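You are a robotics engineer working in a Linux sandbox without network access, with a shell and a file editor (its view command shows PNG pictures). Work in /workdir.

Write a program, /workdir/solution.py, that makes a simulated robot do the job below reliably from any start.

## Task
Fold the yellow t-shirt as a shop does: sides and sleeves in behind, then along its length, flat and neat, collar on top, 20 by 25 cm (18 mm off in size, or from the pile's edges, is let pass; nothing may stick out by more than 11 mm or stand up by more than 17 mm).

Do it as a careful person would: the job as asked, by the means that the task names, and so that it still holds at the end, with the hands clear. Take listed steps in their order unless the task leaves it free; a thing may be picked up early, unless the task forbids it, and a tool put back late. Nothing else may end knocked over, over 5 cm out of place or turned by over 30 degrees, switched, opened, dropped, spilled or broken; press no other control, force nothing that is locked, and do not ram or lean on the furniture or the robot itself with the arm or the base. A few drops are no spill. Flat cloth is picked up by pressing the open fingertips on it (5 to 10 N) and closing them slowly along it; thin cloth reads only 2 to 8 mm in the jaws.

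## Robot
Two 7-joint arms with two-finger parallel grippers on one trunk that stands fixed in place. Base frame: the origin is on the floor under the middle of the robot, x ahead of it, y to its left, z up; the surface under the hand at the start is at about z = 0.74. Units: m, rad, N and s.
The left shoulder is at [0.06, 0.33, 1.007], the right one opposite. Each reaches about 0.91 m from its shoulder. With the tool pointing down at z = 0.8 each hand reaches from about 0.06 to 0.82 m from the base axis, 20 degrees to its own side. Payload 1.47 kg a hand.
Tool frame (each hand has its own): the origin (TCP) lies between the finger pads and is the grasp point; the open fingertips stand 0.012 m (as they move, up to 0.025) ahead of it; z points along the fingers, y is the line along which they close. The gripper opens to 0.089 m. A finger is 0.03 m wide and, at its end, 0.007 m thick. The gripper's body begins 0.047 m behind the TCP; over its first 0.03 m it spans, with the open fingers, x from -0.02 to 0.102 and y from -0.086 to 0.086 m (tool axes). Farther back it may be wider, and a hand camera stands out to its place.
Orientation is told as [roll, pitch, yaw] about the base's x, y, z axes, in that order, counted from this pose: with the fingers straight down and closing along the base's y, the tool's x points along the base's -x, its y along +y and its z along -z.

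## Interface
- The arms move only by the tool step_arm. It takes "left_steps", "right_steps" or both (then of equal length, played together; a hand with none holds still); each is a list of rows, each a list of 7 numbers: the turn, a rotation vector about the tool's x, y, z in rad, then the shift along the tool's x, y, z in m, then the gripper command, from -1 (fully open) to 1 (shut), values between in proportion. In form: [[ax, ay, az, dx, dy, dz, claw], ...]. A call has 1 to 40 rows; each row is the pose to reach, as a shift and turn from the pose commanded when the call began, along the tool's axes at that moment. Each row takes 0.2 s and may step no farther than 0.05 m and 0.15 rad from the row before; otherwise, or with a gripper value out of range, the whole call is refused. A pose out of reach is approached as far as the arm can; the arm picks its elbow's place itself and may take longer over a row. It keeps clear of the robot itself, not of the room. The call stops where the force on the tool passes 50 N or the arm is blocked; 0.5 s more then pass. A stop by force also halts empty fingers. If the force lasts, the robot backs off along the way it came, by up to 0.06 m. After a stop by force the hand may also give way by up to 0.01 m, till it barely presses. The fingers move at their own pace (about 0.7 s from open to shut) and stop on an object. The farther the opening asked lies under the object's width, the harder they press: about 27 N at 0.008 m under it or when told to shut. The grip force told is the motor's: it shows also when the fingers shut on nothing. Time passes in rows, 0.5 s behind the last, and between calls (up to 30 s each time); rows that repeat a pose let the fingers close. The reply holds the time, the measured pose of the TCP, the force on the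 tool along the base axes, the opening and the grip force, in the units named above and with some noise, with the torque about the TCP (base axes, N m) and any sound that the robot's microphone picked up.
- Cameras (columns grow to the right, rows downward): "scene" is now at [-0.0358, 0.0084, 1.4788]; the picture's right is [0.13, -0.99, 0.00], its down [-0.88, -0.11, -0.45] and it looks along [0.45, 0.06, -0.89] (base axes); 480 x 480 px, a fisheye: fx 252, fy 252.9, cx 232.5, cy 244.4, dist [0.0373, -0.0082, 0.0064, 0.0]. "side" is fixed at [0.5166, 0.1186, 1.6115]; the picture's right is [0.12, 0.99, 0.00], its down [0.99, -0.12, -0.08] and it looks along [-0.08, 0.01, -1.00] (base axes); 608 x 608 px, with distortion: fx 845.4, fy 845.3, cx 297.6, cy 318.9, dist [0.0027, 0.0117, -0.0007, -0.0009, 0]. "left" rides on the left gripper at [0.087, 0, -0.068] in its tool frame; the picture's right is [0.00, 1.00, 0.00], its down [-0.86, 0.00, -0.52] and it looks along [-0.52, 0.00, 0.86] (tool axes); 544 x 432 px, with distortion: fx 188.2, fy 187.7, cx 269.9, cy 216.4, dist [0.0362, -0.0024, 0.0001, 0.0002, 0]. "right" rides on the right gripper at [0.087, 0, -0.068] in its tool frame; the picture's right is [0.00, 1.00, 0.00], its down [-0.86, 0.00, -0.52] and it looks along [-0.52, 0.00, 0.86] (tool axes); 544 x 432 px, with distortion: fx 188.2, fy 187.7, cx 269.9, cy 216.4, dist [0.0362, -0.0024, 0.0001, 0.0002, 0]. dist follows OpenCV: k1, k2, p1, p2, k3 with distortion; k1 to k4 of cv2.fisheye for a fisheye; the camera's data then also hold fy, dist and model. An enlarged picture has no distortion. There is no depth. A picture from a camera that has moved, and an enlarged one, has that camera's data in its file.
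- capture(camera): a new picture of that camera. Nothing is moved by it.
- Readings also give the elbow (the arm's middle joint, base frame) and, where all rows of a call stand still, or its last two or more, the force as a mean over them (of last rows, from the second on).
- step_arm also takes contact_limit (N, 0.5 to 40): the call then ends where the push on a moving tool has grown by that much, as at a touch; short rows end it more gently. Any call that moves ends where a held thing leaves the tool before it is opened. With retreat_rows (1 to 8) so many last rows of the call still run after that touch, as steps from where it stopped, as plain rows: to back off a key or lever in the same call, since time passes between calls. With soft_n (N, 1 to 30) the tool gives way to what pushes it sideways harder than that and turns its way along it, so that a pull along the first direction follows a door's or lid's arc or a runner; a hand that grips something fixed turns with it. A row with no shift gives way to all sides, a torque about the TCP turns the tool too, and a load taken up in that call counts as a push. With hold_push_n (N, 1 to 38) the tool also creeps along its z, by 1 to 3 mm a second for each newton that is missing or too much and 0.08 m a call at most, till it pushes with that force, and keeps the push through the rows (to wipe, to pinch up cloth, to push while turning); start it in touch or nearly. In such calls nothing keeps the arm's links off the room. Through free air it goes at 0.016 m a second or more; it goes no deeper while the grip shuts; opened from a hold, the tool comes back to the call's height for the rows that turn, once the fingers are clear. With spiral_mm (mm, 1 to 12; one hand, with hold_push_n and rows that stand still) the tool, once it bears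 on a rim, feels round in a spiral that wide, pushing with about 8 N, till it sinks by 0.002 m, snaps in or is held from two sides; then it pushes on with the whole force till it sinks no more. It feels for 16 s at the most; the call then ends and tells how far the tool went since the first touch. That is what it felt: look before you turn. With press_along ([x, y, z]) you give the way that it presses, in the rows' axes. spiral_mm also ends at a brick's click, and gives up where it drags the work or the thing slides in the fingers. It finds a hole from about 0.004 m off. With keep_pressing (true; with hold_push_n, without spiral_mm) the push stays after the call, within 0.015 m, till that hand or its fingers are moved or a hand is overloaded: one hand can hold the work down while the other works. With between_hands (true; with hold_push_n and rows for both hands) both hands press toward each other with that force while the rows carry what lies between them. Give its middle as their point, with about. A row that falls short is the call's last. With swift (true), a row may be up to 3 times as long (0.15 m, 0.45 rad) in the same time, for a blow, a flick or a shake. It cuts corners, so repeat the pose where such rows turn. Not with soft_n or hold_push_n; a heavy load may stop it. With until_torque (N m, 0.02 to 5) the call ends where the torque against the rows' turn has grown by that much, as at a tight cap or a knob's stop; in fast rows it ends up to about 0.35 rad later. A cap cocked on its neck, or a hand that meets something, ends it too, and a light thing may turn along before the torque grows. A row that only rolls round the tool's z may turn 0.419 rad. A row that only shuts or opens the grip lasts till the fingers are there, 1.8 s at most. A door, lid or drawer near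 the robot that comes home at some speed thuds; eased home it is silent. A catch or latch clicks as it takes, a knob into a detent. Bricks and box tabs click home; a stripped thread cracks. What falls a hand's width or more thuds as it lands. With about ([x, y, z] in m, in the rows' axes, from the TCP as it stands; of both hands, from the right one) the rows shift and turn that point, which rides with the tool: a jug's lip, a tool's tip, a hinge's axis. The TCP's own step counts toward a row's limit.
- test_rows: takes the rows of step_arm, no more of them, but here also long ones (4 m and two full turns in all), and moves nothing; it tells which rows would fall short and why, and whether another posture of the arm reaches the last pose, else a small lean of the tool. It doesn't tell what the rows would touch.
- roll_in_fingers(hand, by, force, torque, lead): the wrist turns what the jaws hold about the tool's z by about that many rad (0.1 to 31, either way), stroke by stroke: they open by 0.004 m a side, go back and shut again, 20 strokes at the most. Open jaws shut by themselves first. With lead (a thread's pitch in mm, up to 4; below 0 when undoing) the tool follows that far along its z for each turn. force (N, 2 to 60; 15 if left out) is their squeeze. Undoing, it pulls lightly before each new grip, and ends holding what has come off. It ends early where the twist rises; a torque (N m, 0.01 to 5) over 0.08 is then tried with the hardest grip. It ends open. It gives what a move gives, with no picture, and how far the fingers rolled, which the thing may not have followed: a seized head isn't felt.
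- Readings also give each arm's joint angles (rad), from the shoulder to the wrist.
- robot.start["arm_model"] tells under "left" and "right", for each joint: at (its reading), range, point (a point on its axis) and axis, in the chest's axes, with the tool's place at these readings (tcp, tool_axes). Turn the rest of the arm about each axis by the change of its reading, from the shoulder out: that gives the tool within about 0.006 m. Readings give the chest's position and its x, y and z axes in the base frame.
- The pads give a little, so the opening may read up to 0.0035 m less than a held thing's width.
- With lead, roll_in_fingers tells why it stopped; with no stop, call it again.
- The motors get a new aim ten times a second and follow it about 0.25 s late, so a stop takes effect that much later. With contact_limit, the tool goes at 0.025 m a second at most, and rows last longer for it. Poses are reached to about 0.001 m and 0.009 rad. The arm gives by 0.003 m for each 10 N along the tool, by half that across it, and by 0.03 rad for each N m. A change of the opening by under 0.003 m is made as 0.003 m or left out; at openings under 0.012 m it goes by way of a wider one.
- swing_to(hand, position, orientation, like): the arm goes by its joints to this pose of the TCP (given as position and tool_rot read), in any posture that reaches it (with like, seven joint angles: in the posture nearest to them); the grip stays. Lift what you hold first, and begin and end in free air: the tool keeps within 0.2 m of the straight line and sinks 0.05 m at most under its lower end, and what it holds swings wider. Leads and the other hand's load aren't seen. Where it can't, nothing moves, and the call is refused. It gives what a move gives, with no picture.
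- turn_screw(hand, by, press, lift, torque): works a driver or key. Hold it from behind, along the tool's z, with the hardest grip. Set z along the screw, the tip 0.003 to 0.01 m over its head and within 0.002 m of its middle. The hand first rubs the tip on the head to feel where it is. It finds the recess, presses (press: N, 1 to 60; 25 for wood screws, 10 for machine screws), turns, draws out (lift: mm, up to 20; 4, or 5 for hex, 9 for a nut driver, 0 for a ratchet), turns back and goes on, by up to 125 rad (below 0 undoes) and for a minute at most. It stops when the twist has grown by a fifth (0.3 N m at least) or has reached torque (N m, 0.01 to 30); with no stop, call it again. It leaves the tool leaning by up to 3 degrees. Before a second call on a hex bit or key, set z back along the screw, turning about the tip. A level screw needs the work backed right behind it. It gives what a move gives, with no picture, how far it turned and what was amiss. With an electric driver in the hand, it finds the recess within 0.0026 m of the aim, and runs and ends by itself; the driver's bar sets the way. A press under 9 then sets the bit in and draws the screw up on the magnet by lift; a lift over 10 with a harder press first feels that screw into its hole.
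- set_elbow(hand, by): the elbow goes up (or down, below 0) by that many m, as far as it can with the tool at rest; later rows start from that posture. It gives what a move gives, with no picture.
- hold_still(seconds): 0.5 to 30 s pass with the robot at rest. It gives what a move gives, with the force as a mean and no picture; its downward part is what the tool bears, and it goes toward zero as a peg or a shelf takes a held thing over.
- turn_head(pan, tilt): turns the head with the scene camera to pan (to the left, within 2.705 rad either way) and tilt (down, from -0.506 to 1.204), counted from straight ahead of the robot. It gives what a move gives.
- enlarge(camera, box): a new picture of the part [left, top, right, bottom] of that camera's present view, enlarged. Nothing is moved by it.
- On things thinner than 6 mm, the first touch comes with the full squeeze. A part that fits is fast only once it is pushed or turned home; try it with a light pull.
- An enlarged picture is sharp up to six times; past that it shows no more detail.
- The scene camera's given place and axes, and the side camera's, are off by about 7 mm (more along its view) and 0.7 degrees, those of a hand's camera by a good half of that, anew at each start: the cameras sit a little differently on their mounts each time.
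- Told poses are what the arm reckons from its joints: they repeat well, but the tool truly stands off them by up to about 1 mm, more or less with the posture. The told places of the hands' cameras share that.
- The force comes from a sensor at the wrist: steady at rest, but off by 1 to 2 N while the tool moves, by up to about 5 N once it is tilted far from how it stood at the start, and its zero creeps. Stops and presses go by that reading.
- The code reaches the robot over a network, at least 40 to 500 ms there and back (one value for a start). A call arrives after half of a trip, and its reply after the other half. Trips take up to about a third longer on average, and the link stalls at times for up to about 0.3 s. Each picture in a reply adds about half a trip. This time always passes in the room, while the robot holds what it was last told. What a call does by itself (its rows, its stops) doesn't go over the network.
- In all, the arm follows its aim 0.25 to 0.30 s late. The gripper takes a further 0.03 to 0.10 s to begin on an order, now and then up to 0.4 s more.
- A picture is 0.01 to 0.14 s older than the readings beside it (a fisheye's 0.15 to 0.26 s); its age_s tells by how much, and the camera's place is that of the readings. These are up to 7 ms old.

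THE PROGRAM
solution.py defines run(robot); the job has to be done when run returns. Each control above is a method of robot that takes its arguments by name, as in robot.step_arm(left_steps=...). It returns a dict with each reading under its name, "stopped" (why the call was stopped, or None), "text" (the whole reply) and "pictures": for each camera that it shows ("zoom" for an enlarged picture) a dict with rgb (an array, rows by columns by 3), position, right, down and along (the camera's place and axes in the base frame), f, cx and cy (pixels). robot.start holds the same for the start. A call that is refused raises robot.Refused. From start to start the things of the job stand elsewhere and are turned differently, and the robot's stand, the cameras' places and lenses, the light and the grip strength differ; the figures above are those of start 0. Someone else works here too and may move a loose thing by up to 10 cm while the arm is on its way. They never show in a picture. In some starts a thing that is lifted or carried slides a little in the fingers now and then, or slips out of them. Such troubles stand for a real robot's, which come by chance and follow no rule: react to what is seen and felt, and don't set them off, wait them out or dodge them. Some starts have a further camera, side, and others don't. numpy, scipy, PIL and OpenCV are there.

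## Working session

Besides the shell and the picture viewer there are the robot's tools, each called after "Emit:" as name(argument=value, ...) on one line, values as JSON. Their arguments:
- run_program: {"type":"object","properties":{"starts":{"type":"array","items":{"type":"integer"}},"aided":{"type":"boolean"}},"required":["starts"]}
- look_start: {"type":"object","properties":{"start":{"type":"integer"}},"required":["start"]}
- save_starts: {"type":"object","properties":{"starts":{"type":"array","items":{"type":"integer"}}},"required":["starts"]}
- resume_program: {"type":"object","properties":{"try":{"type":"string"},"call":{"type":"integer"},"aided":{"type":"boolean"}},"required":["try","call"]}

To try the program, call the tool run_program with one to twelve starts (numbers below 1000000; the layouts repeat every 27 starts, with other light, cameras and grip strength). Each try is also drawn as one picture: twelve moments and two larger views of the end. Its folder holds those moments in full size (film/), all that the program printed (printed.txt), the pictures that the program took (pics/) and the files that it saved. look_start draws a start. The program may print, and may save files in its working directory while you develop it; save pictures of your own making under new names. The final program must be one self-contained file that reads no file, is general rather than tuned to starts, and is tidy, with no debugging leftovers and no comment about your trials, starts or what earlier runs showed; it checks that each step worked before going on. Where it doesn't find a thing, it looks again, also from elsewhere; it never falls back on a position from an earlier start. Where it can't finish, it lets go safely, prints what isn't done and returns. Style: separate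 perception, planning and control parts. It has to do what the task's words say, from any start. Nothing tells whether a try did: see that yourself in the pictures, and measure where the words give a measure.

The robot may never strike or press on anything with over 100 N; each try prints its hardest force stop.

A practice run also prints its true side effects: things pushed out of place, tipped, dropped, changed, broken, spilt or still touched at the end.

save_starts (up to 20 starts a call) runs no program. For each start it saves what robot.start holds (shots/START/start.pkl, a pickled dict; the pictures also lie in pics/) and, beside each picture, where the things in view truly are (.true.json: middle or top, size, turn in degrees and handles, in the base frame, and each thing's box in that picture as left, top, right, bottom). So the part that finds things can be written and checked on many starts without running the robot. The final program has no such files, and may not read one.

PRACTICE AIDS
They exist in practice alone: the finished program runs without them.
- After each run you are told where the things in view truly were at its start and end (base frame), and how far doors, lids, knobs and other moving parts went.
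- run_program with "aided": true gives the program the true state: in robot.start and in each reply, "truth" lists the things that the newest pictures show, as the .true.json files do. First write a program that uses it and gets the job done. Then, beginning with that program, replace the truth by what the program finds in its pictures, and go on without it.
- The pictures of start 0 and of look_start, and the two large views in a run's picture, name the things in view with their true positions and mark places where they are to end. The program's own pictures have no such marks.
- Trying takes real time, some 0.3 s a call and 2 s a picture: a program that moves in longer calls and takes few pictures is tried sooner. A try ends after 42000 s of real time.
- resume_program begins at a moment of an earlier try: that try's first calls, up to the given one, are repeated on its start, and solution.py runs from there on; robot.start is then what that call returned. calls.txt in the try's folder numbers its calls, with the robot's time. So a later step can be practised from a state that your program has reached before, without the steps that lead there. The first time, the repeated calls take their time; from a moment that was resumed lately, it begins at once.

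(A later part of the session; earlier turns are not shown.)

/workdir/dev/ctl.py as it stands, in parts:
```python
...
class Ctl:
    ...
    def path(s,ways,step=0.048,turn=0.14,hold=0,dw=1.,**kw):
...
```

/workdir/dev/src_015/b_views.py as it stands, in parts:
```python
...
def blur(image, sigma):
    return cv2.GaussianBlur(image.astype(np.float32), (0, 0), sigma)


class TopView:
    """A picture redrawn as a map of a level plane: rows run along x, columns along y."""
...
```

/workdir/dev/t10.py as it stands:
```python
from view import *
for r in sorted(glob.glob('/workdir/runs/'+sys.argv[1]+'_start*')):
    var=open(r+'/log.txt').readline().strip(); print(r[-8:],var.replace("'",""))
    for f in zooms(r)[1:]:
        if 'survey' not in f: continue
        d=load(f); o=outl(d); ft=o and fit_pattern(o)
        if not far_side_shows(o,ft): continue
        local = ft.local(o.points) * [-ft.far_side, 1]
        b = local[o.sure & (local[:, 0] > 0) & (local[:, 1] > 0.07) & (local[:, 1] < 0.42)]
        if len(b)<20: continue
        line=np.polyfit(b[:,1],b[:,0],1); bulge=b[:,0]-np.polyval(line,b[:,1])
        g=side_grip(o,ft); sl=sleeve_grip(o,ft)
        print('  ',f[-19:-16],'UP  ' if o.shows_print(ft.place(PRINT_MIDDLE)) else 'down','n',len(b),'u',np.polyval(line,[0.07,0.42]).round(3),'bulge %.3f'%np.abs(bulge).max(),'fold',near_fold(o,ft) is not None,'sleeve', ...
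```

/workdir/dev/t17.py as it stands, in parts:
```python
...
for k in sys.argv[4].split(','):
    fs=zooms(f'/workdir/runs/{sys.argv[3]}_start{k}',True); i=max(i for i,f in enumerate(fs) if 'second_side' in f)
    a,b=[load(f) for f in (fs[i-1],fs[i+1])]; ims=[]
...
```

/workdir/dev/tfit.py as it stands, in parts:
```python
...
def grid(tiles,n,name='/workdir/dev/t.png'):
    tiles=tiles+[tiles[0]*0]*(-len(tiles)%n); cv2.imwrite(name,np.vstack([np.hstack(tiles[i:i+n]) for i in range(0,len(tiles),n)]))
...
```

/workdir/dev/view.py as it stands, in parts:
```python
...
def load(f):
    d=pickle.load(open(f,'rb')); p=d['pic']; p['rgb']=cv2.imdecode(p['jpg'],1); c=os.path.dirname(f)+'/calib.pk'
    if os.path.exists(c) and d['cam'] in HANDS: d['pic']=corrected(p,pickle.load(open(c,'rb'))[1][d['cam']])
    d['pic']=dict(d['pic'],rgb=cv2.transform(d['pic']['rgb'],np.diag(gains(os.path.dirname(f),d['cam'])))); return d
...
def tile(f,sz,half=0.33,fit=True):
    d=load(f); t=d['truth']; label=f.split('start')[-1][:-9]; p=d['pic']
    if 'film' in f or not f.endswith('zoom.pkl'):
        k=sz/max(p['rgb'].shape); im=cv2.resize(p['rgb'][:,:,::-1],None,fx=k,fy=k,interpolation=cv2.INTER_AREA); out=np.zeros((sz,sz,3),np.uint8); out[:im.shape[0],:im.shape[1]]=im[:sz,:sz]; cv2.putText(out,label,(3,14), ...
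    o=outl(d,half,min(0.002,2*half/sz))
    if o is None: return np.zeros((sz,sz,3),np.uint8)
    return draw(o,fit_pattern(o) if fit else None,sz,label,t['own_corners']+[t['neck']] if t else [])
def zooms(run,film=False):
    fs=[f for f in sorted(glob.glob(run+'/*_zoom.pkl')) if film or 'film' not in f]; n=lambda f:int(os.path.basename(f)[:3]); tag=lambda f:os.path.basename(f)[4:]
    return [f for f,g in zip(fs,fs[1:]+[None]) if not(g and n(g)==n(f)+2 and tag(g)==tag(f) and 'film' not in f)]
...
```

```bash
cd /workdir/dev; cat view.py | head -40; ls ../runs/015_start76/*.pkl | xargs -n1 basename | tr '\n' ' '
```

```text
import sys,glob,pickle,os,re; sys.path.insert(0,'/workdir/dev')
from tfit import *
def load(f):
    d=pickle.load(open(f,'rb')); p=d['pic']; p['rgb']=cv2.imdecode(p['jpg'],1); c=os.path.dirname(f)+'/calib.pk'
    if os.path.exists(c) and d['cam'] in HANDS: d['pic']=corrected(p,pickle.load(open(c,'rb'))[1][d['cam']])
    d['pic']=dict(d['pic'],rgb=cv2.transform(d['pic']['rgb'],np.diag(gains(os.path.dirname(f),d['cam'])))); return d
import functools
@functools.lru_cache(None)
def gains(run,cam):
    fs=sorted(glob.glob(f'{run}/*_{cam}.pkl'))
    if not fs: return np.ones(3)
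    p=pickle.load(open(fs[0],'rb'))['pic']; p['rgb']=cv2.imdecode(p['jpg'],1); g=colour_gains(p); return np.ones(3) if g is None else g
def outl(d,half=0.36,cell=0.002):
    o=find_outline(d['pic'],0.745,(0.6,0),(0.6,0.9),0.004)
    return o and find_outline(d['pic'],0.745,(o.points.min(0)+o.points.max(0))/2,half,cell)
def tile(f,sz,half=0.33,fit=True):
    d=load(f); t=d['truth']; label=f.split('start')[-1][:-9]; p=d['pic']
    if 'film' in f or not f.endswith('zoom.pkl'):
        k=sz/max(p['rgb'].shape); im=cv2.resize(p['rgb'][:,:,::-1],None,fx=k,fy=k,interpolation=cv2.INTER_AREA); out=np.zeros((sz,sz,3),np.uint8); out[:im.shape[0],:im.shape[1]]=im[:sz,:sz]; cv2.putText(out,label,(3,14),0,0.45,(0,255,0),1); return out
    o=outl(d,half,min(0.002,2*half/sz))
    if o is None: return np.zeros((sz,sz,3),np.uint8)
    return draw(o,fit_pattern(o) if fit else None,sz,label,t['own_corners']+[t['neck']] if t else [])
def zooms(run,film=False):
    fs=[f for f in sorted(glob.glob(run+'/*_zoom.pkl')) if film or 'film' not in f]; n=lambda f:int(os.path.basename(f)[:3]); tag=lambda f:os.path.basename(f)[4:]
    return [f for f,g in zip(fs,fs[1:]+[None]) if not(g and n(g)==n(f)+2 and tag(g)==tag(f) and 'film' not in f)]
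if __name__=='__main__':
    # view.py SIZE COLS RUN STARTS [regex] [half] [nofit]
    sz=int(sys.argv[1]); n=int(sys.argv[2]); tiles=[]; rx=sys.argv[5] if len(sys.argv)>5 else ''; half=float(sys.argv[6]) if len(sys.argv)>6 else 0.33
    for k in sys.argv[4].split(','):
        run=(sys.argv[3] if '/' in sys.argv[3] else '/workdir/runs/'+sys.argv[3])+'_start'+k
        row=[tile(f,sz,half,len(sys.argv)<8) for f in zooms(run,'film' in rx) if re.search(rx,os.path.basename(f))]; tiles+=row
    grid(tiles,n)
004_prepare_scene.pkl 006_prepare_scene.pkl 011_prepare_left.pkl 012_prepare_right.pkl 014_prepare_left.pkl 015_prepare_right.pkl 017_prepare_left.pkl 018_prepare_right.pkl 020_prepare_left.pkl 021_prepare_right.pkl 023_prepare_left.pkl 024_prepare_right.pkl 026_prepare_left.pkl 027_prepare_right.pkl 029_survey_scene.pkl 031_survey_zoom.pkl 033_take_left.pkl 037_trail_out_film_zoom.pkl 040_trail_out_zoom.pkl 042_take_left.pkl 043_take_right.pkl 047_hang_and_lay_film_zoom.pkl 051_hang_and_lay_film_zoom.pkl 054_survey_scene.pkl 056_survey_zoom.pkl 058_take_left.pkl 059_take_right.pkl 063_hang_and_lay_film_zoom.pkl 067_hang_and_lay_film_zoom.pkl 069_lay_by_side_film_zoom.pkl 072_survey_scene.pkl 074_survey_zoom.pkl 076_take_left.pkl 077_take_right.pkl 081_hang_and_lay_film_zoom.pkl 085_hang_and_lay_film_zoom.pkl 087_lay_by_side_film_zoom.pkl 090_survey_scene.pkl 092_survey_zoom.pkl 094_take_left.pkl 095_take_right.pkl 099_fold_second_side_film_zoom.pkl 102_survey_scene.pkl 104_survey_zoom.pkl 108_survey_scene.pkl 110_survey_zoom.pkl 112_take_right.pkl 113_take_left.pkl 117_fold_length_film_zoom.pkl 121_survey_scene.pkl 123_survey_zoom.pkl 125_inspect_zoom.pkl 127_inspect_zoom.pkl 129_inspect_zoom.pkl 131_take_right.pkl 136_trail_out_film_zoom.pkl 139_trail_out_zoom.pkl 141_take_right.pkl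 146_trail_out_film_zoom.pkl 149_trail_out_zoom.pkl 151_take_left.pkl 152_take_right.pkl 156_hang_and_lay_film_zoom.pkl 160_hang_and_lay_film_zoom.pkl 163_survey_scene.pkl 165_survey_zoom.pkl 167_take_left.pkl 171_trail_out_film_zoom.pkl 174_trail_out_zoom.pkl 176_take_left.pkl 177_take_right.pkl 181_hang_and_lay_film_zoom.pkl 185_hang_and_lay_film_zoom.pkl 188_survey_scene.pkl 190_survey_zoom.pkl 192_take_right.pkl 193_take_left.pkl 197_hang_and_lay_film_zoom.pkl 201_hang_and_lay_film_zoom.pkl 203_lay_by_side_film_zoom.pkl 206_survey_scene.pkl 208_survey_zoom.pkl 210_take_left.pkl 211_take_right.pkl 215_fold_second_side_film_zoom.pkl 218_survey_scene.pkl 220_survey_zoom.pkl 222_take_left.pkl 223_take_right.pkl 227_fold_length_film_zoom.pkl 232_survey_scene.pkl 234_survey_zoom.pkl 236_inspect_zoom.pkl 238_inspect_zoom.pkl 240_inspect_zoom.pkl 242_take_left.pkl 246_trail_out_film_zoom.pkl 249_end_film_scene.pkl 250_end_film_zoom.pkl 
```

```bash
cd /workdir/dev; cat > t23.py <<'EOF'
from view import *
from scipy.ndimage import median_filter
from itertools import combinations
def hmap(pictures,z0,c,cell=0.0015):
    def grain(p,z):
        light=np.log(TopView(p,z,c,0.17,cell).rgb.sum(2)+10.); f=blur(light,0.5)-blur(light,2.0); return f/np.sqrt(blur(f**2,2.)+1e-5)
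    ag=lambda G:np.min([blur(a*b,4)/np.sqrt(blur(a*a,4)*blur(b*b,4)+1e-12) for a,b in combinations(G,2)],0)
    L=np.arange(-0.003,0.075,cell); S=np.array([ag([grain(p,z0+l) for p in pictures]) for l in L]); return median_filter(L[S.argmax(0)],5),S.max(0)
def piles(pats):
    for r in sum([sorted(glob.glob('/workdir/runs/'+x.replace('_','_start'))) for x in pats],[]):
        fs=sorted(glob.glob(r+'/*inspect_zoom.pkl'))
        for i in range(0,len(fs)-2,3): yield r[-7:]+'.'+os.path.basename(fs[i])[:3],[load(f) for f in fs[i:i+3]]
if __name__=='__main__':
    T=[]; sz=int(sys.argv[1])
    for name,D in piles(sys.argv[3:]):
        t=D[0]['truth']; H,S=hmap([d['pic'] for d in D],0.74,t['centre']); v=TopView(D[2]['pic'],0.762,t['centre'],0.17,0.001)
        col=cv2.applyColorMap(np.clip(H*5000,0,255).astype(np.uint8),cv2.COLORMAP_TURBO)*((S>0.4)&TopView(D[0]['pic'],0.76,t['centre'],0.17,0.0015).yellow)[...,None]
        for im in (v.rgb[...,::-1],col):
            im=cv2.resize(np.ascontiguousarray(im[::-1,::-1]),(sz,sz)); cv2.putText(im,name+' %d'%round((t['top_z']-0.74)*1e3),(3,14),0,0.45,(0,255,0),1); T.append(im)
    grid(T,int(sys.argv[2]))
EOF
python t23.py 250 8 '015_*'
```

```text
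(no output)
```

View /workdir/dev/t.png

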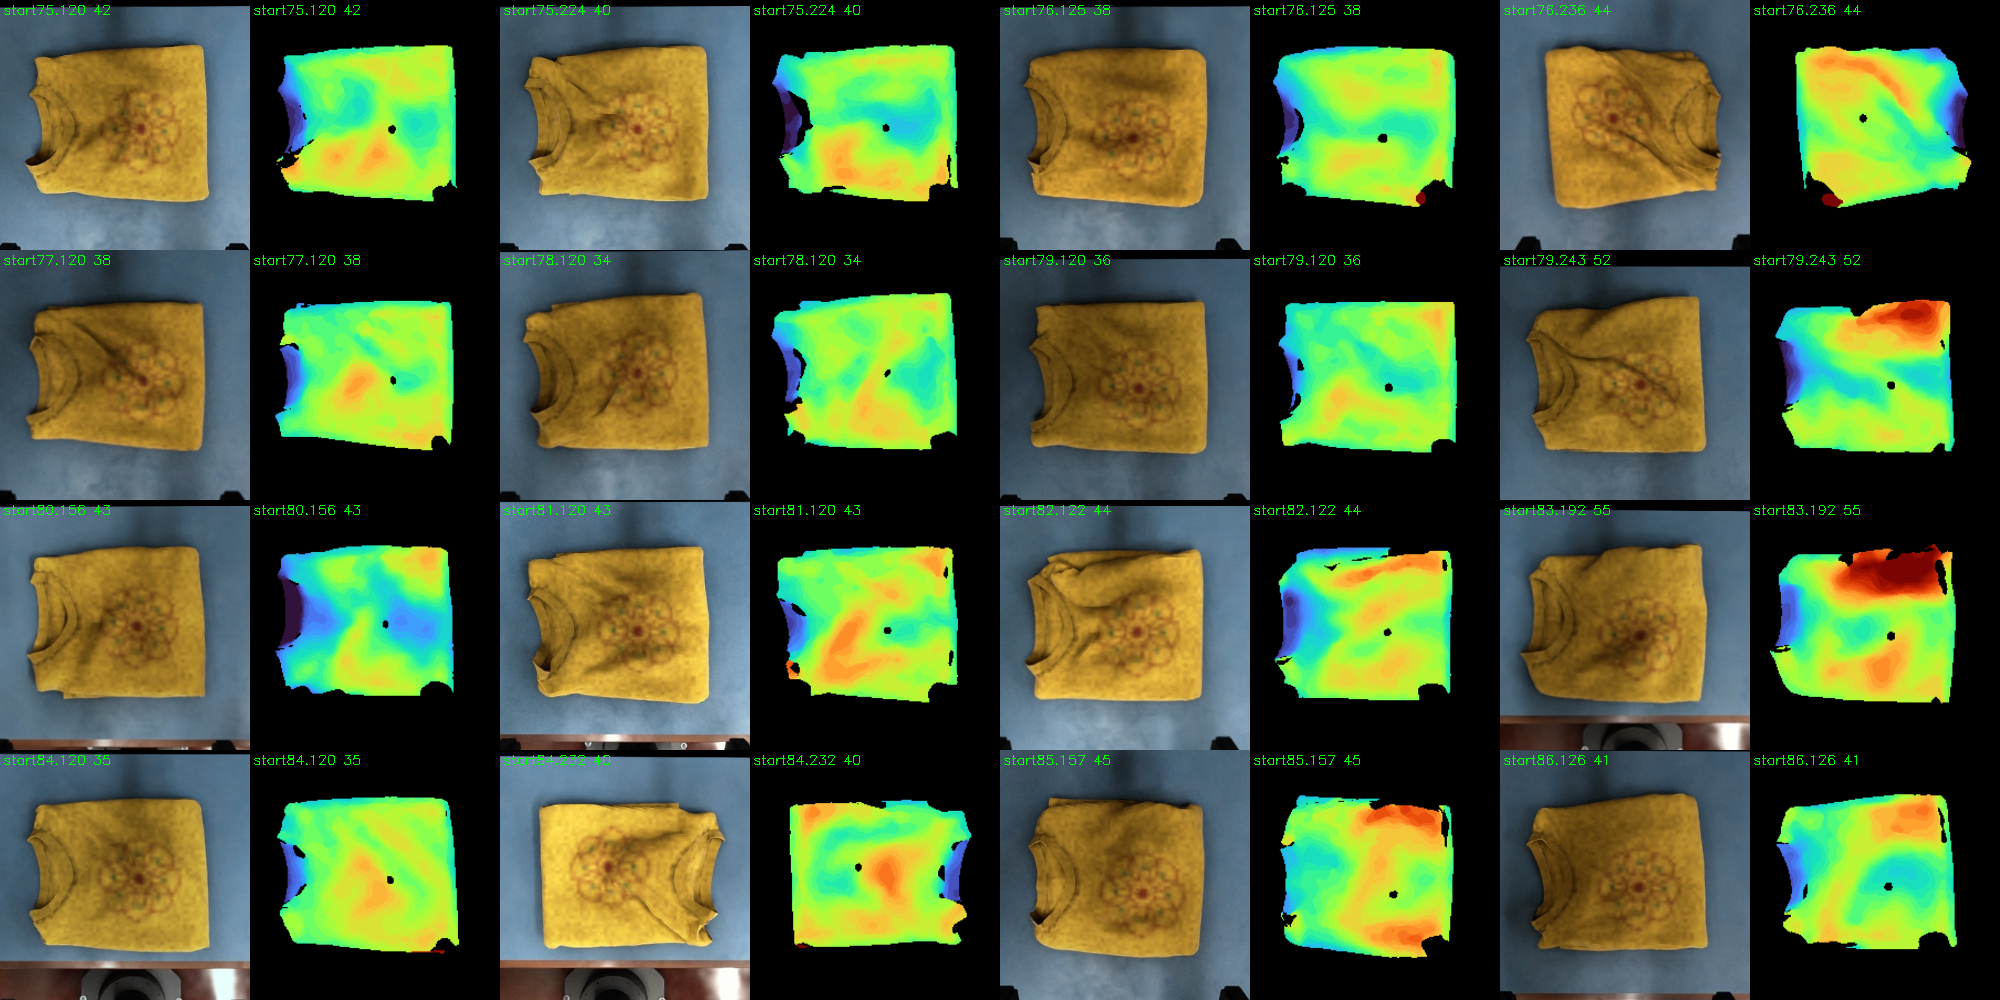

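```bash
cd /workdir/dev; python t10.py 015 2>&1 | grep -v "bulge 0.0[3-9]" | cut -c1-120
```

```text
_start75 {FORCE: 1, SPREAD: 0.0, LENGTH_ARC: 0.08, SIDE_BITE: 0.026, REOPEN_ACROSS: 0.5}
Traceback (most recent call last):
  File "/workdir/dev/t10.py", line 13, in <module>
    print('  ',f[-19:-16],'UP  ' if o.shows_print(ft.place(PRINT_MIDDLE)) else 'down','n',len(b),'u',np.polyval(line,[0.
                                                                                                                        
TypeError: near_fold() missing 1 required positional argument: 'slack'
```

```bash
cd /workdir/runs; for k in 76 80 86; do grep -B5 -A1 '^Setback' 015_start$k/log.txt | cut -c1-330; echo; done
```

```text
fold_length t 178.9 [[0.457, 0.143, 0.748], [0.544, 0.152, 0.75], [0.444, -0.195, 0.754], [0.499, -0.221, 0.745]] [0.483, -0.313, 0.742] top 0.782 open 0.51
take t 178.9 [[0.457, 0.143, 0.748], [0.544, 0.152, 0.75], [0.444, -0.195, 0.754], [0.499, -0.221, 0.745]] [0.483, -0.313, 0.742] top 0.782 open 0.51
   grips {'right': ([0.551, -0.317], [-0.03, -1.0]), 'left': ([0.397, -0.312], [-0.03, -1.0])}
  [105] step_arm t183.7 w3168 |l [0.392, -0.19, 0.881] F[-0.4, -0.2, -0.2] o0.0485 q[0.9, 0.5, 0.3, 1.7, -0.8, 0.9, 1.6] |r [0.537, -0.292, 0.883] F[0.1, -0.2, 0.3] o0.0493 q[-1.8, -0.7, 1.6, 2.1, 0.9, 1.1, -0.5] 
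     TEXT ['left hand out of reach, approached as far as the arm can: row 17 (row 17: the arm would meet the other arm; short by 0.036 m and 0.017 rad)']
Setback: an arm fell short of its pose
let_go t 183.7 [[0.457, 0.143, 0.748], [0.544, 0.152, 0.75], [0.444, -0.195, 0.754], [0.499, -0.221, 0.745]] [0.483, -0.313, 0.742] top 0.782 open 0.51

  [200] step_arm t352.8 w9083 |l [0.384, 0.336, 0.764] F[-2.0, 1.8, 5.2] o0.0451 q[-0.2, 0.0, 0.2, 2.7, 0.1, 0.4, -0.8] |r [0.672, 0.036, 0.768] F[0.3, 1.2, 0.6] o0.0451 q[3.1, -1.6, -1.6, 1.1, -1.5, 1.4, 0.1] 
  [201] step_arm t354.7 w9190 |l [0.369, 0.319, 0.766] F[-0.8, 0.7, 4.3] o0.0043 q[-0.2, -0.0, 0.2, 2.8, 0.1, 0.4, -0.8] |r [0.655, 0.051, 0.768] F[0.8, 0.6, 2.5] o0.0035 q[3.1, -1.5, -1.6, 1.1, -1.5, 1.4, 0.2] 
hang_and_lay t 354.7 [[0.349, 0.334, 0.752], [0.553, 0.131, 0.742], [0.371, -0.196, 0.752], [0.715, 0.18, 0.749]] [0.62, -0.062, 0.745] top 0.773 open 0.66
  [202] step_arm t356.2 w9265 |l [0.368, 0.318, 0.797] F[-0.3, 0.1, 0.3] o0.0043 q[-0.2, -0.2, 0.2, 2.8, 0.1, 0.5, -0.8] |r [0.656, 0.05, 0.787] F[0.2, 0.9, 0.4] o0.0024 q[3.1, -1.5, -1.6, 1.1, -1.5, 1.4, 0.2] 
     TEXT ['right hand out of reach, approached as far as the arm can: row 1 (row 1: joint 1 at its end (1 is at the shoulder); short by 0.01 m and 0.017 rad)']
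Setback: an arm fell short of its pose
let_go t 356.2 [[0.348, 0.334, 0.783], [0.553, 0.131, 0.742], [0.371, -0.196, 0.752], [0.712, 0.182, 0.749]] [0.62, -0.067, 0.75] top 0.805 open 0.65

fold_length t 190.5 [[0.449, 0.141, 0.747], [0.535, 0.153, 0.751], [0.449, -0.172, 0.756], [0.507, -0.204, 0.753]] [0.486, -0.309, 0.742] top 0.773 open 0.51
take t 190.5 [[0.449, 0.141, 0.747], [0.535, 0.153, 0.751], [0.449, -0.172, 0.756], [0.507, -0.204, 0.753]] [0.486, -0.309, 0.742] top 0.773 open 0.51
   grips {'right': ([0.562, -0.309], [-0.01, -1.0]), 'left': ([0.408, -0.307], [-0.01, -1.0])}
  [106] step_arm t195.2 w3371 |l [0.398, -0.191, 0.88] F[-0.4, 0.2, 0.4] o0.0504 q[0.9, 0.5, 0.3, 1.7, -0.8, 0.9, 1.6] |r [0.546, -0.283, 0.885] F[-0.2, 0.2, -0.1] o0.0500 q[-1.8, -0.7, 1.7, 2.1, 0.8, 1.1, -0.5] 
     TEXT ['left hand out of reach, approached as far as the arm can: row 16 (row 16: the arm would meet the other arm; short by 0.025 m and 0.017 rad)']
Setback: an arm fell short of its pose
let_go t 195.2 [[0.449, 0.141, 0.747], [0.535, 0.153, 0.751], [0.449, -0.172, 0.756], [0.507, -0.204, 0.753]] [0.486, -0.309, 0.742] top 0.773 open 0.51
--
   grips {'left': ([0.544, 0.31], [-0.04, 1.0]), 'right': ([0.391, 0.297], [-0.04, 1.0])}
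  [222] step_arm t438.0 w10874 |l [0.543, 0.308, 0.85] F[-0.2, -0.4, 0.4] o0.0440 q[-0.8, 0.3, 0.9, 2.1, -0.2, 0.8, 0.2] |r [0.377, 0.296, 0.852] F[-0.1, 0.2, 0.1] o0.0440 q[0.8, 1.0, 0.7, 1.2, -1.3, 1.3, 1.8] 
  [225] step_arm t440.3 w10920 |l [0.544, 0.308, 0.766] F[-1.2, -0.6, 7.7] o0.0444 q[-0.7, 0.5, 0.7, 2.2, -0.4, 0.6, 0.4] |r [0.377, 0.303, 0.769] F[0.4, -0.4, 4.1] o0.0444 q[0.9, 1.1, 0.7, 1.2, -1.3, 1.2, 1.8] 
  [226] step_arm t442.3 w11029 |l [0.546, 0.287, 0.769] F[-0.9, 2.1, 9.5] o0.0044 q[-0.6, 0.5, 0.7, 2.2, -0.4, 0.6, 0.4] |r [0.378, 0.282, 0.77] F[0.2, 1.6, 5.4] o0.0008 q[0.8, 1.0, 0.7, 1.3, -1.4, 1.2, 1.9] 
  [227] step_arm t447.0 w11257 |l [0.569, -0.168, 0.785] F[0.2, 0.3, 0.3] o0.0024 q[0.5, 1.1, 0.6, 1.0, -0.6, 1.1, 1.1] |r [0.404, -0.191, 0.783] F[0.1, 0.3, -0.3] o0.0000 q[-1.4, 0.7, 1.3, 2.7, -1.0, 0.2, 0.8] 
Setback: the right hand holds no cloth
let_go t 447.0 [[0.506, -0.202, 0.758], [0.44, -0.177, 0.765], [0.544, -0.051, 0.758], [0.505, -0.024, 0.756]] [0.523, -0.139, 0.754] top 0.798 open 0.28
```

```bash
cd /workdir/dev; sed -i 's/near_fold(o,ft)/near_fold(o,ft,0.019)/' t10.py; python t10.py 015 2>&1 | grep -v "bulge 0.0[3-9]" | cut -c1-110 | sed 's/ sleeve / sl /; s/ hem / h /'
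```

```text
_start75 {FORCE: 1, SPREAD: 0.0, LENGTH_ARC: 0.08, SIDE_BITE: 0.026, REOPEN_ACROSS: 0.5}
   074 UP   n 89 u [0.117 0.114] bulge 0.002 fold True sl True h True ang -0.01 match 0.64 xmin 0.376
   092 down n 89 u [0.102 0.1  ] bulge 0.003 fold True sl True h True ang 0.01 match 0.62 xmin 0.388
   160 down n 93 u [0.182 0.169] bulge 0.007 fold False sl True h True ang 0.03 match 0.83 xmin 0.334
   178 UP   n 90 u [0.118 0.11 ] bulge 0.005 fold True sl True h True ang 0.02 match 0.63 xmin 0.380
   196 down n 89 u [0.104 0.099] bulge 0.005 fold True sl True h True ang 0.03 match 0.63 xmin 0.384
_start76 {FORCE: 1, SPREAD: 0.005, LENGTH_ARC: 0.08, SIDE_BITE: 0.026, REOPEN_ACROSS: 0.5}
   074 UP   n 90 u [0.113 0.11 ] bulge 0.003 fold True sl True h True ang -0.02 match 0.64 xmin 0.380
   092 down n 89 u [0.096 0.099] bulge 0.004 fold True sl True h True ang -0.03 match 0.62 xmin 0.382
   190 UP   n 97 u [0.019 0.152] bulge 0.004 fold False sl True h True ang 0.43 match 0.62 xmin 0.302
   208 down n 89 u [0.095 0.091] bulge 0.003 fold True sl True h True ang -0.00 match 0.62 xmin 0.378
_start77 {FORCE: 1, SPREAD: 0.0, LENGTH_ARC: 0.06, SIDE_BITE: 0.034, REOPEN_ACROSS: 0.5}
   074 UP   n 90 u [0.112 0.103] bulge 0.004 fold True sl True h True ang 0.03 match 0.63 xmin 0.374
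   092 down n 90 u [0.091 0.092] bulge 0.007 fold True sl True h True ang -0.00 match 0.61 xmin 0.374
   177 down n 89 u [0.111 0.113] bulge 0.006 fold True sl True h True ang -0.00 match 0.45 xmin 0.376
   195 UP   n 93 u [0.091 0.07 ] bulge 0.006 fold False sl True h True ang 0.05 match 0.49 xmin 0.376
   213 down n 90 u [0.072 0.091] bulge 0.005 fold False sl True h True ang -0.04 match 0.47 xmin 0.374
   231 UP   n 91 u [0.071 0.086] bulge 0.006 fold False sl True h True ang -0.05 match 0.47 xmin 0.374
   249 down n 89 u [0.061 0.083] bulge 0.006 fold False sl True h True ang -0.05 match 0.50 xmin 0.374
_start78 {FORCE: 1, SPREAD: 0.005, LENGTH_ARC: 0.06, SIDE_BITE: 0.026, REOPEN_ACROSS: 0.5}
   074 UP   n 91 u [0.123 0.077] bulge 0.004 fold False sl True h True ang 0.16 match 0.57 xmin 0.374
   092 down n 89 u [0.107 0.102] bulge 0.002 fold True sl True h True ang 0.03 match 0.63 xmin 0.386
   195 UP   n 74 u [-0.123  0.194] bulge 0.003 fold False sl True h True ang -0.75 match 0.38 xmin 0.318
_start79 {FORCE: 1, SPREAD: 0.0, LENGTH_ARC: 0.08, SIDE_BITE: 0.026, REOPEN_ACROSS: 0.5}
   074 UP   n 90 u [0.112 0.079] bulge 0.005 fold False sl True h True ang 0.09 match 0.62 xmin 0.372
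   092 down n 89 u [0.086 0.096] bulge 0.003 fold False sl True h True ang -0.04 match 0.62 xmin 0.376
   178 down n 91 u [0.096 0.124] bulge 0.005 fold False sl True h True ang -0.07 match 0.63 xmin 0.381
   196 UP   n 87 u [0.109 0.107] bulge 0.004 fold True sl True h True ang 0.00 match 0.63 xmin 0.378
   215 down n 90 u [0.105 0.101] bulge 0.003 fold True sl True h True ang 0.00 match 0.63 xmin 0.384
_start80 {FORCE: 1, SPREAD: 0.005, LENGTH_ARC: 0.08, SIDE_BITE: 0.034, REOPEN_ACROSS: 0.5}
   074 UP   n 92 u [0.13  0.057] bulge 0.007 fold False sl True h True ang 0.19 match 0.46 xmin 0.378
   092 down n 90 u [0.105 0.084] bulge 0.005 fold False sl True h True ang 0.08 match 0.57 xmin 0.382
   110 UP   n 90 u [0.106 0.065] bulge 0.005 fold False sl True h True ang 0.08 match 0.59 xmin 0.378
   128 down n 88 u [0.106 0.089] bulge 0.003 fold True sl True h True ang 0.05 match 0.62 xmin 0.384
   226 down n 91 u [0.093 0.063] bulge 0.004 fold False sl True h True ang 0.11 match 0.60 xmin 0.380
   244 UP   n 89 u [0.112 0.096] bulge 0.005 fold True sl True h True ang 0.01 match 0.63 xmin 0.376
   262 down n 89 u [0.091 0.095] bulge 0.003 fold True sl True h True ang -0.03 match 0.62 xmin 0.380
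_start81 {FORCE: 1, SPREAD: 0.0, LENGTH_ARC: 0.06, SIDE_BITE: 0.026, REOPEN_ACROSS: -0.5}
   074 UP   n 90 u [0.118 0.083] bulge 0.005 fold False sl True h True ang 0.11 match 0.62 xmin 0.374
   092 down n 89 u [0.099 0.107] bulge 0.005 fold True sl True h True ang -0.02 match 0.63 xmin 0.381
_start82 {FORCE: 1, SPREAD: 0.005, LENGTH_ARC: 0.06, SIDE_BITE: 0.026, REOPEN_ACROSS: -0.5}
   074 UP   n 91 u [0.12  0.101] bulge 0.003 fold True sl True h True ang 0.09 match 0.54 xmin 0.376
   092 down n 89 u [0.102 0.098] bulge 0.004 fold True sl True h True ang 0.02 match 0.61 xmin 0.380
   106 down n 91 u [0.038 0.019] bulge 0.006 fold False sl False h True ang -0.05 match 0.33 xmin 0.382
   205 down n 89 u [0.104 0.093] bulge 0.003 fold True sl True h True ang 0.05 match 0.62 xmin 0.384
   218 down n 89 u [0.027 0.032] bulge 0.004 fold False sl False h True ang -0.00 match 0.34 xmin 0.384
_start83 {FORCE: 1, SPREAD: 0.0, LENGTH_ARC: 0.08, SIDE_BITE: 0.034, REOPEN_ACROSS: -0.5}
   056 down n 117 u [ 0.283 -0.096] bulge 0.101 fold False sl True h True ang 0.96 match 0.55 xmin 0.402
   074 UP   n 91 u [0.126 0.079] bulge 0.008 fold False sl True h False ang 0.14 match 0.47 xmin 0.394
   092 down n 90 u [0.11  0.093] bulge 0.003 fold True sl True h True ang 0.08 match 0.63 xmin 0.400
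   110 UP   n 90 u [0.119 0.094] bulge 0.003 fold True sl True h False ang 0.04 match 0.56 xmin 0.392
   128 down n 90 u [0.117 0.11 ] bulge 0.005 fold True sl True h True ang 0.02 match 0.55 xmin 0.398
   146 UP   n 51 u [0.124 0.082] bulge 0.010 fold False sl True h True ang 0.09 match 0.58 xmin 0.386
   164 down n 90 u [0.106 0.098] bulge 0.005 fold True sl True h True ang 0.02 match 0.61 xmin 0.396
_start84 {FORCE: 1, SPREAD: 0.005, LENGTH_ARC: 0.08, SIDE_BITE: 0.026, REOPEN_ACROSS: -0.5}
   074 UP   n 90 u [0.107 0.114] bulge 0.003 fold True sl True h True ang -0.02 match 0.61 xmin 0.394
   092 down n 89 u [0.087 0.103] bulge 0.003 fold True sl True h True ang -0.06 match 0.62 xmin 0.388
   185 UP   n 90 u [ 0.253 -0.082] bulge 0.027 fold False sl True h True ang -0.77 match 0.55 xmin 0.398
   203 down n 89 u [0.093 0.1  ] bulge 0.003 fold True sl True h True ang 0.03 match 0.57 xmin 0.390
   216 down n 89 u [0.024 0.014] bulge 0.003 fold False sl False h True ang 0.05 match 0.33 xmin 0.390
_start85 {FORCE: 1, SPREAD: 0.0, LENGTH_ARC: 0.06, SIDE_BITE: 0.026, REOPEN_ACROSS: -0.5}
   074 UP   n 91 u [0.115 0.098] bulge 0.005 fold True sl True h True ang 0.08 match 0.56 xmin 0.368
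   092 down n 90 u [0.112 0.085] bulge 0.007 fold False sl True h True ang 0.10 match 0.61 xmin 0.380
   110 UP   n 90 u [0.11 0.11] bulge 0.005 fold True sl True h True ang -0.02 match 0.64 xmin 0.370
   128 down n 90 u [0.088 0.099] bulge 0.006 fold True sl True h True ang -0.04 match 0.61 xmin 0.374
   197 UP   n 93 u [0.182 0.148] bulge 0.013 fold False sl False h True ang 0.04 match 0.76 xmin 0.304
   215 down n 89 u [0.102 0.108] bulge 0.003 fold True sl True h True ang -0.03 match 0.64 xmin 0.380
_start86 {FORCE: 1, SPREAD: 0.005, LENGTH_ARC: 0.06, SIDE_BITE: 0.034, REOPEN_ACROSS: -0.5}
   075 UP   n 92 u [0.115 0.077] bulge 0.006 fold False sl True h True ang 0.08 match 0.61 xmin 0.380
   093 down n 89 u [0.101 0.102] bulge 0.003 fold True sl True h True ang -0.01 match 0.62 xmin 0.382
   209 down n 89 u [0.098 0.094] bulge 0.002 fold True sl True h True ang 0.01 match 0.62 xmin 0.374
   221 down n 89 u [0.025 0.022] bulge 0.002 fold False sl False h True ang 0.05 match 0.33 xmin 0.370
```

```bash
cd /workdir/runs; cat > ../dev/t24.py <<'EOF'
import re,glob,collections,sys
D=collections.defaultdict(list)
for f in sorted(glob.glob('/workdir/runs/01[345]_start*/log.txt')):
    L=open(f).read().split('\n'); step=None; last={}
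    for i,l in enumerate(L):
        if re.match(r'(open_out|lay_by_side|fold_second_side|fold_length) t',l): step=l.split()[0]
        for h,o in re.findall(r'\|([lr]) \[[^|]*? o(-?\d\.\d+)',l):
            o=float(o)
            if last.get(h,1)>0.03 and o<0.02: D[step].append((o,f[14:25],i,h))
            last[h]=o
for s,v in D.items():
    v.sort(); print(s,len(v),[round(x[0]*1e3,1) for x in v[:14]],'median',v[len(v)//2][0]); print('   ',[(x[1:]) for x in v if 0.0006<x[0]<0.002])
EOF
python ../dev/t24.py; sed -n '/^survey t 17/,/^fold_length t 19/p' 015_start76/log.txt | cut -c1-250 | head -20;  grep -A3 '^fold_length t 19' 015_start76/log.txt | cut -c1-250
```

```text
open_out 199 [2.3, 2.3, 2.3, 2.3, 2.4, 2.4, 2.4, 2.4, 2.4, 2.4, 2.4, 2.4, 2.4, 2.5] median 0.004
    []
lay_by_side 267 [0.4, 2.0, 2.3, 2.3, 2.3, 2.3, 2.3, 2.3, 2.3, 2.3, 2.3, 2.3, 2.3, 2.3] median 0.0037
    []
fold_second_side 70 [2.0, 2.3, 2.3, 2.4, 2.5, 2.7, 2.7, 2.7, 2.7, 2.7, 2.7, 2.7, 2.7, 2.7] median 0.0032
    []
fold_length 70 [0.8, 2.4, 2.6, 2.7, 2.8, 2.8, 2.8, 2.9, 2.9, 3.1, 3.1, 3.2, 3.2, 3.2] median 0.0041
    [('015_start86', 216, 'r')]
survey t 171.5 [[0.457, 0.143, 0.748], [0.544, 0.152, 0.75], [0.444, -0.195, 0.754], [0.499, -0.221, 0.745]] [0.483, -0.313, 0.742] top 0.782 open 0.51
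  [101] step_arm t175.9 w3138 |l [0.419, 0.5, 1.042] F[-0.6, 0.4, -0.2] o0.0887 q[0.4, -0.4, -0.7, 2.1, -0.2, 1.3, -0.2] |r [0.42, -0.501, 1.043] F[0.1, -0.1, -0.2] o0.0887 q[-1.4, -0.4, 0.8, 2.1, 0.3, 1.3, -0.7] 
  [103] step_arm t178.9 w3150 |r [0.414, -0.074, 1.167] F[0.0, -0.8, 0.3] o0.0887 q[-1.0, -1.0, 0.9, 1.8, 0.8, 1.6, -0.0] 
fold_length t 178.9 [[0.457, 0.143, 0.748], [0.544, 0.152, 0.75], [0.444, -0.195, 0.754], [0.499, -0.221, 0.745]] [0.483, -0.313, 0.742] top 0.782 open 0.51
take t 178.9 [[0.457, 0.143, 0.748], [0.544, 0.152, 0.75], [0.444, -0.195, 0.754], [0.499, -0.221, 0.745]] [0.483, -0.313, 0.742] top 0.782 open 0.51
   grips {'right': ([0.551, -0.317], [-0.03, -1.0]), 'left': ([0.397, -0.312], [-0.03, -1.0])}
  [105] step_arm t183.7 w3168 |l [0.392, -0.19, 0.881] F[-0.4, -0.2, -0.2] o0.0485 q[0.9, 0.5, 0.3, 1.7, -0.8, 0.9, 1.6] |r [0.537, -0.292, 0.883] F[0.1, -0.2, 0.3] o0.0493 q[-1.8, -0.7, 1.6, 2.1, 0.9, 1.1, -0.5] 
     TEXT ['left hand out of reach, approached as far as the arm can: row 17 (row 17: the arm would meet the other arm; short by 0.036 m and 0.017 rad)']
Setback: an arm fell short of its pose
let_go t 183.7 [[0.457, 0.143, 0.748], [0.544, 0.152, 0.75], [0.444, -0.195, 0.754], [0.499, -0.221, 0.745]] [0.483, -0.313, 0.742] top 0.782 open 0.51
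  [106] step_arm t187.6 w3182 |l [0.423, 0.5, 1.042] F[-0.3, 0.3, -0.3] o0.0887 q[0.3, -0.3, -0.7, 2.1, -0.2, 1.3, -0.3] |r [0.42, -0.5, 1.042] F[0.1, -0.2, 0.1] o0.0887 q[-1.7, -0.6, 1.0, 2.1, 0.5, 1.4, -0.9] 
  [107] swing_to t190.3 w3191 |r [0.421, -0.5, 1.042] F[-0.3, 0.1, 0.3] o0.0887 q[-0.1, -0.3, -0.3, 2.1, -0.1, 1.3, -0.4] 
survey t 190.3 [[0.457, 0.143, 0.748], [0.544, 0.152, 0.75], [0.444, -0.195, 0.754], [0.499, -0.221, 0.745]] [0.483, -0.313, 0.742] top 0.782 open 0.51
  [109] step_arm t193.3 w3202 |r [0.413, -0.074, 1.168] F[0.3, -0.3, 0.3] o0.0887 q[0.1, -0.4, 0.5, 1.9, -0.0, 1.3, 0.6] 
fold_length t 193.3 [[0.457, 0.143, 0.748], [0.544, 0.152, 0.75], [0.444, -0.195, 0.754], [0.499, -0.221, 0.745]] [0.483, -0.313, 0.742] top 0.782 open 0.51
fold_length t 193.3 [[0.457, 0.143, 0.748], [0.544, 0.152, 0.75], [0.444, -0.195, 0.754], [0.499, -0.221, 0.745]] [0.483, -0.313, 0.742] top 0.782 open 0.51
take t 193.3 [[0.457, 0.143, 0.748], [0.544, 0.152, 0.75], [0.444, -0.195, 0.754], [0.499, -0.221, 0.745]] [0.483, -0.313, 0.742] top 0.782 open 0.51
   grips {'right': ([0.552, -0.316], [-0.03, -1.0]), 'left': ([0.398, -0.312], [-0.03, -1.0])}
  [111] step_arm t198.5 w3219 |l [0.385, -0.31, 0.851] F[-0.5, 0.5, -0.2] o0.0452 q[1.1, 0.9, 0.3, 1.1, -0.9, 1.1, 1.6] |r [0.551, -0.314, 0.848] F[0.0, -0.2, 0.0] o0.0440 q[-0.1, 0.2, 0.1, 2.1, 0.0, 0.8, 0.0] 
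```

```bash
cd /workdir/dev; cat > t25.py <<'EOF'
from view import *
# for each pile: the picture before the second fold, the strip, the pile
T=[]; sz=int(sys.argv[1])
for key in sys.argv[4].split(','):
    k,n=key.split('.'); r=f'/workdir/runs/{sys.argv[3]}_start{k}'; fs=[f for f in sorted(glob.glob(r+'/*_zoom.pkl')) if int(os.path.basename(f)[:3])<int(n)]
    last=lambda rx,before=999:[f for f in fs if re.search(rx,f) and int(os.path.basename(f)[:3])<before][-1]; num=lambda f:int(os.path.basename(f)[:3])
    a=last('second_side_film'); b=last('length_film')
    for f in (last('survey',num(a)),last('survey',num(b)),last('survey')):
        d=load(f); c=np.array(d['truth']['centre'][:2]); v=TopView(d['pic'],0.75,c,(0.2,0.27),0.54/sz); im=np.ascontiguousarray(v.rgb[::-1,::-1,::-1]); im=cv2.convertScaleAbs(im,alpha=200/np.percentile(im[...,2],90))
        cv2.putText(im,f"{k}.{num(f)} top {round((d['truth']['top_z']-0.74)*1e3)}",(3,14),0,0.5,(0,255,0),1); T.append(im)
grid(T,int(sys.argv[2]))
EOF
python t25.py 330 6 015 79.243,83.192,82.122,85.157,86.126,75.120,79.120,84.120,78.120,76.125; grep -ho ' o0\.00[01][0-9]' ../runs/01[345]*/log.txt | sort | uniq -c
```

```text
      1  o0.0000
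      1  o0.0004
      1  o0.0008
      2  o0.0016
      1  o0.0019
```

View /workdir/dev/t.png

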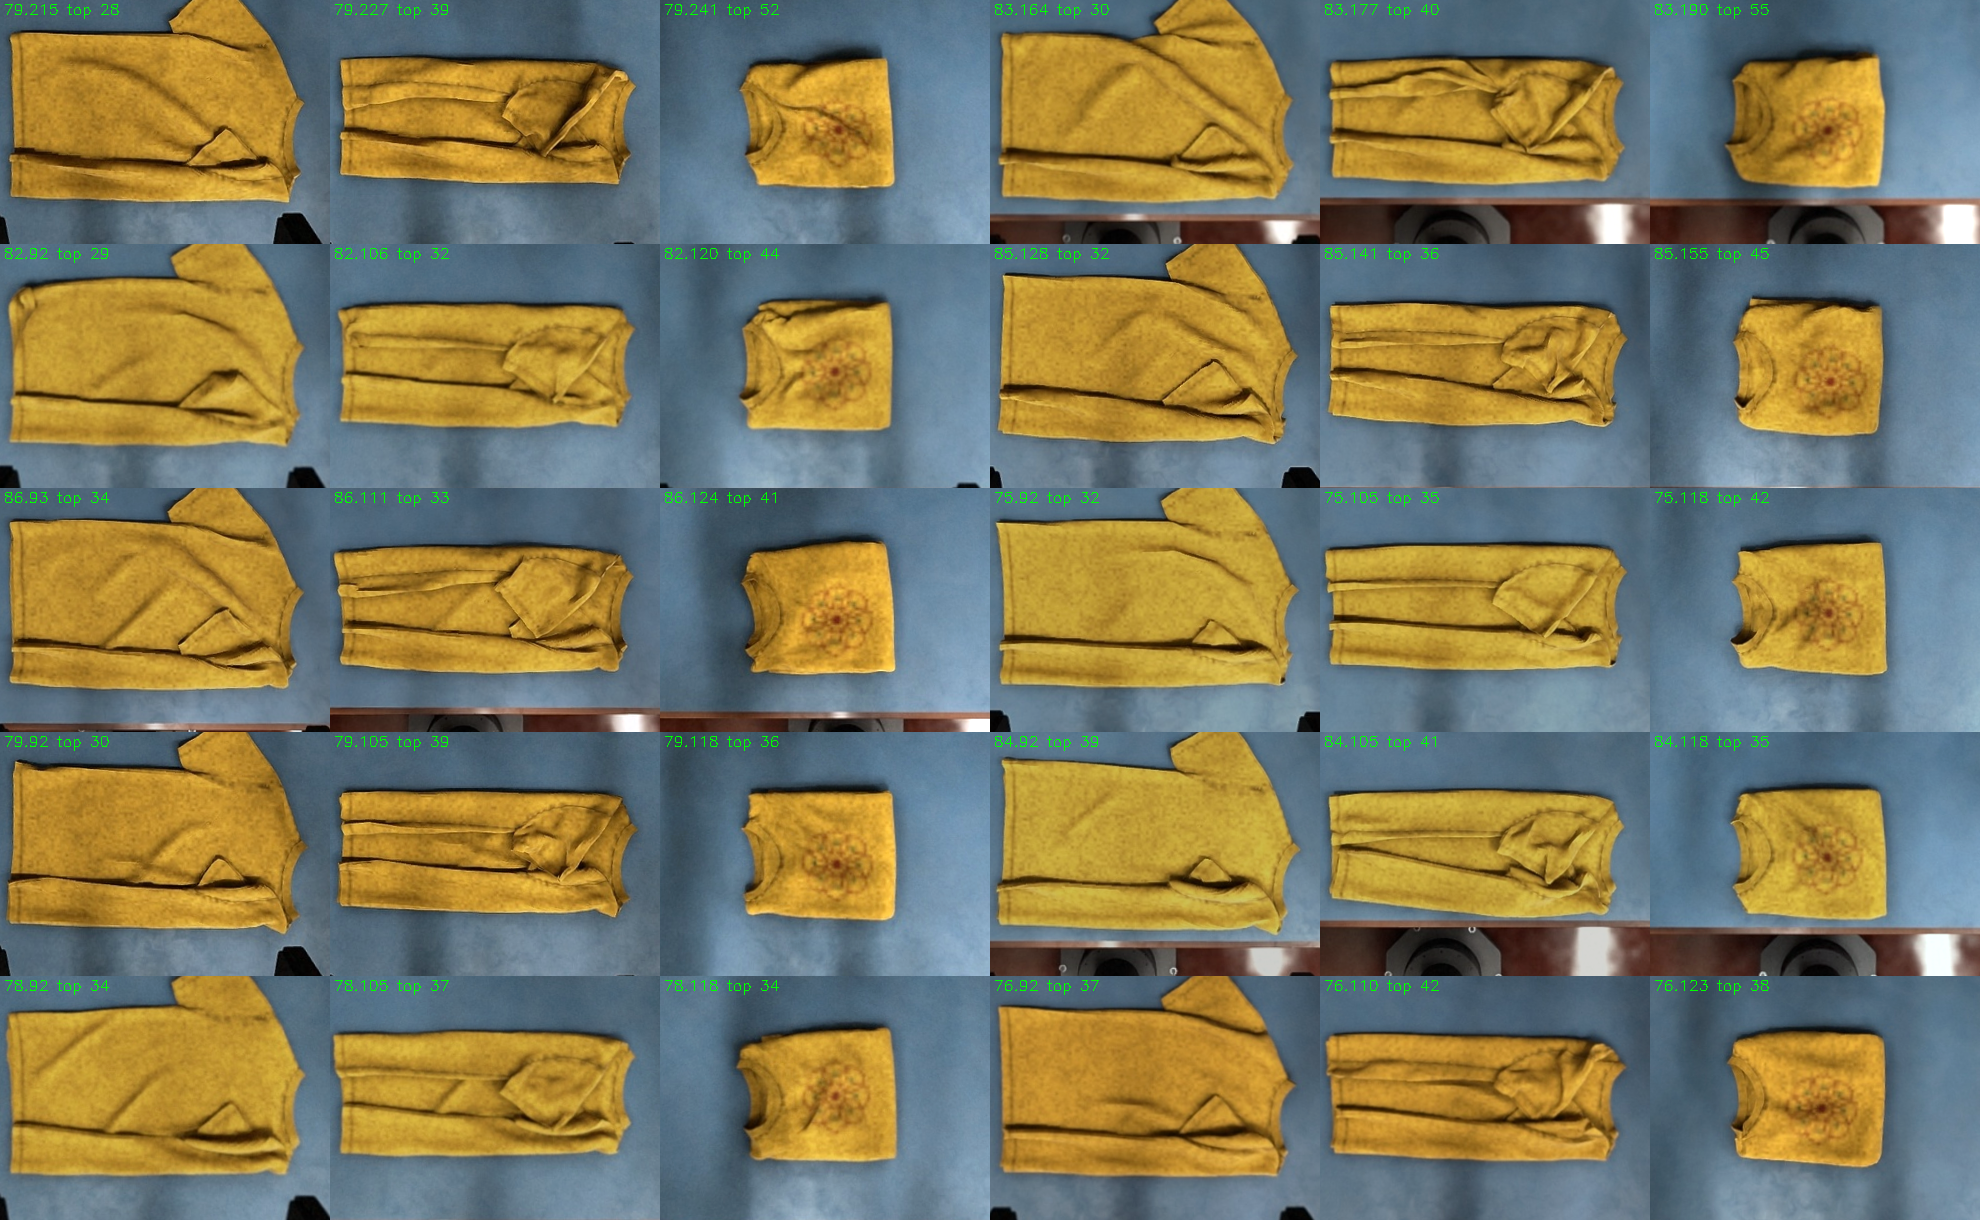

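```bash
cd /workdir/dev; cat > t26.py <<'EOF'
from view import *
T=[]; sz=int(sys.argv[1]); n=int(sys.argv[2])
for k in sys.argv[4].split(','):
    r=f'/workdir/runs/{sys.argv[3]}_start{k}'; num=lambda f:int(os.path.basename(f)[:3]); n0=num(sorted(glob.glob(r+'/*inspect_zoom.pkl'))[0])
    row=[tile(f,sz,0.36) for f in zooms(r) if num(f)>n0 and 'inspect' not in f][:n*int(sys.argv[5])]; T+=row+[np.zeros((sz,sz,3),np.uint8)]*(-len(row)%n)
grid(T,n)
EOF
python t26.py 200 10 015 81,77,78,76,83,80,75,85 1
```

```text
(no output)
```

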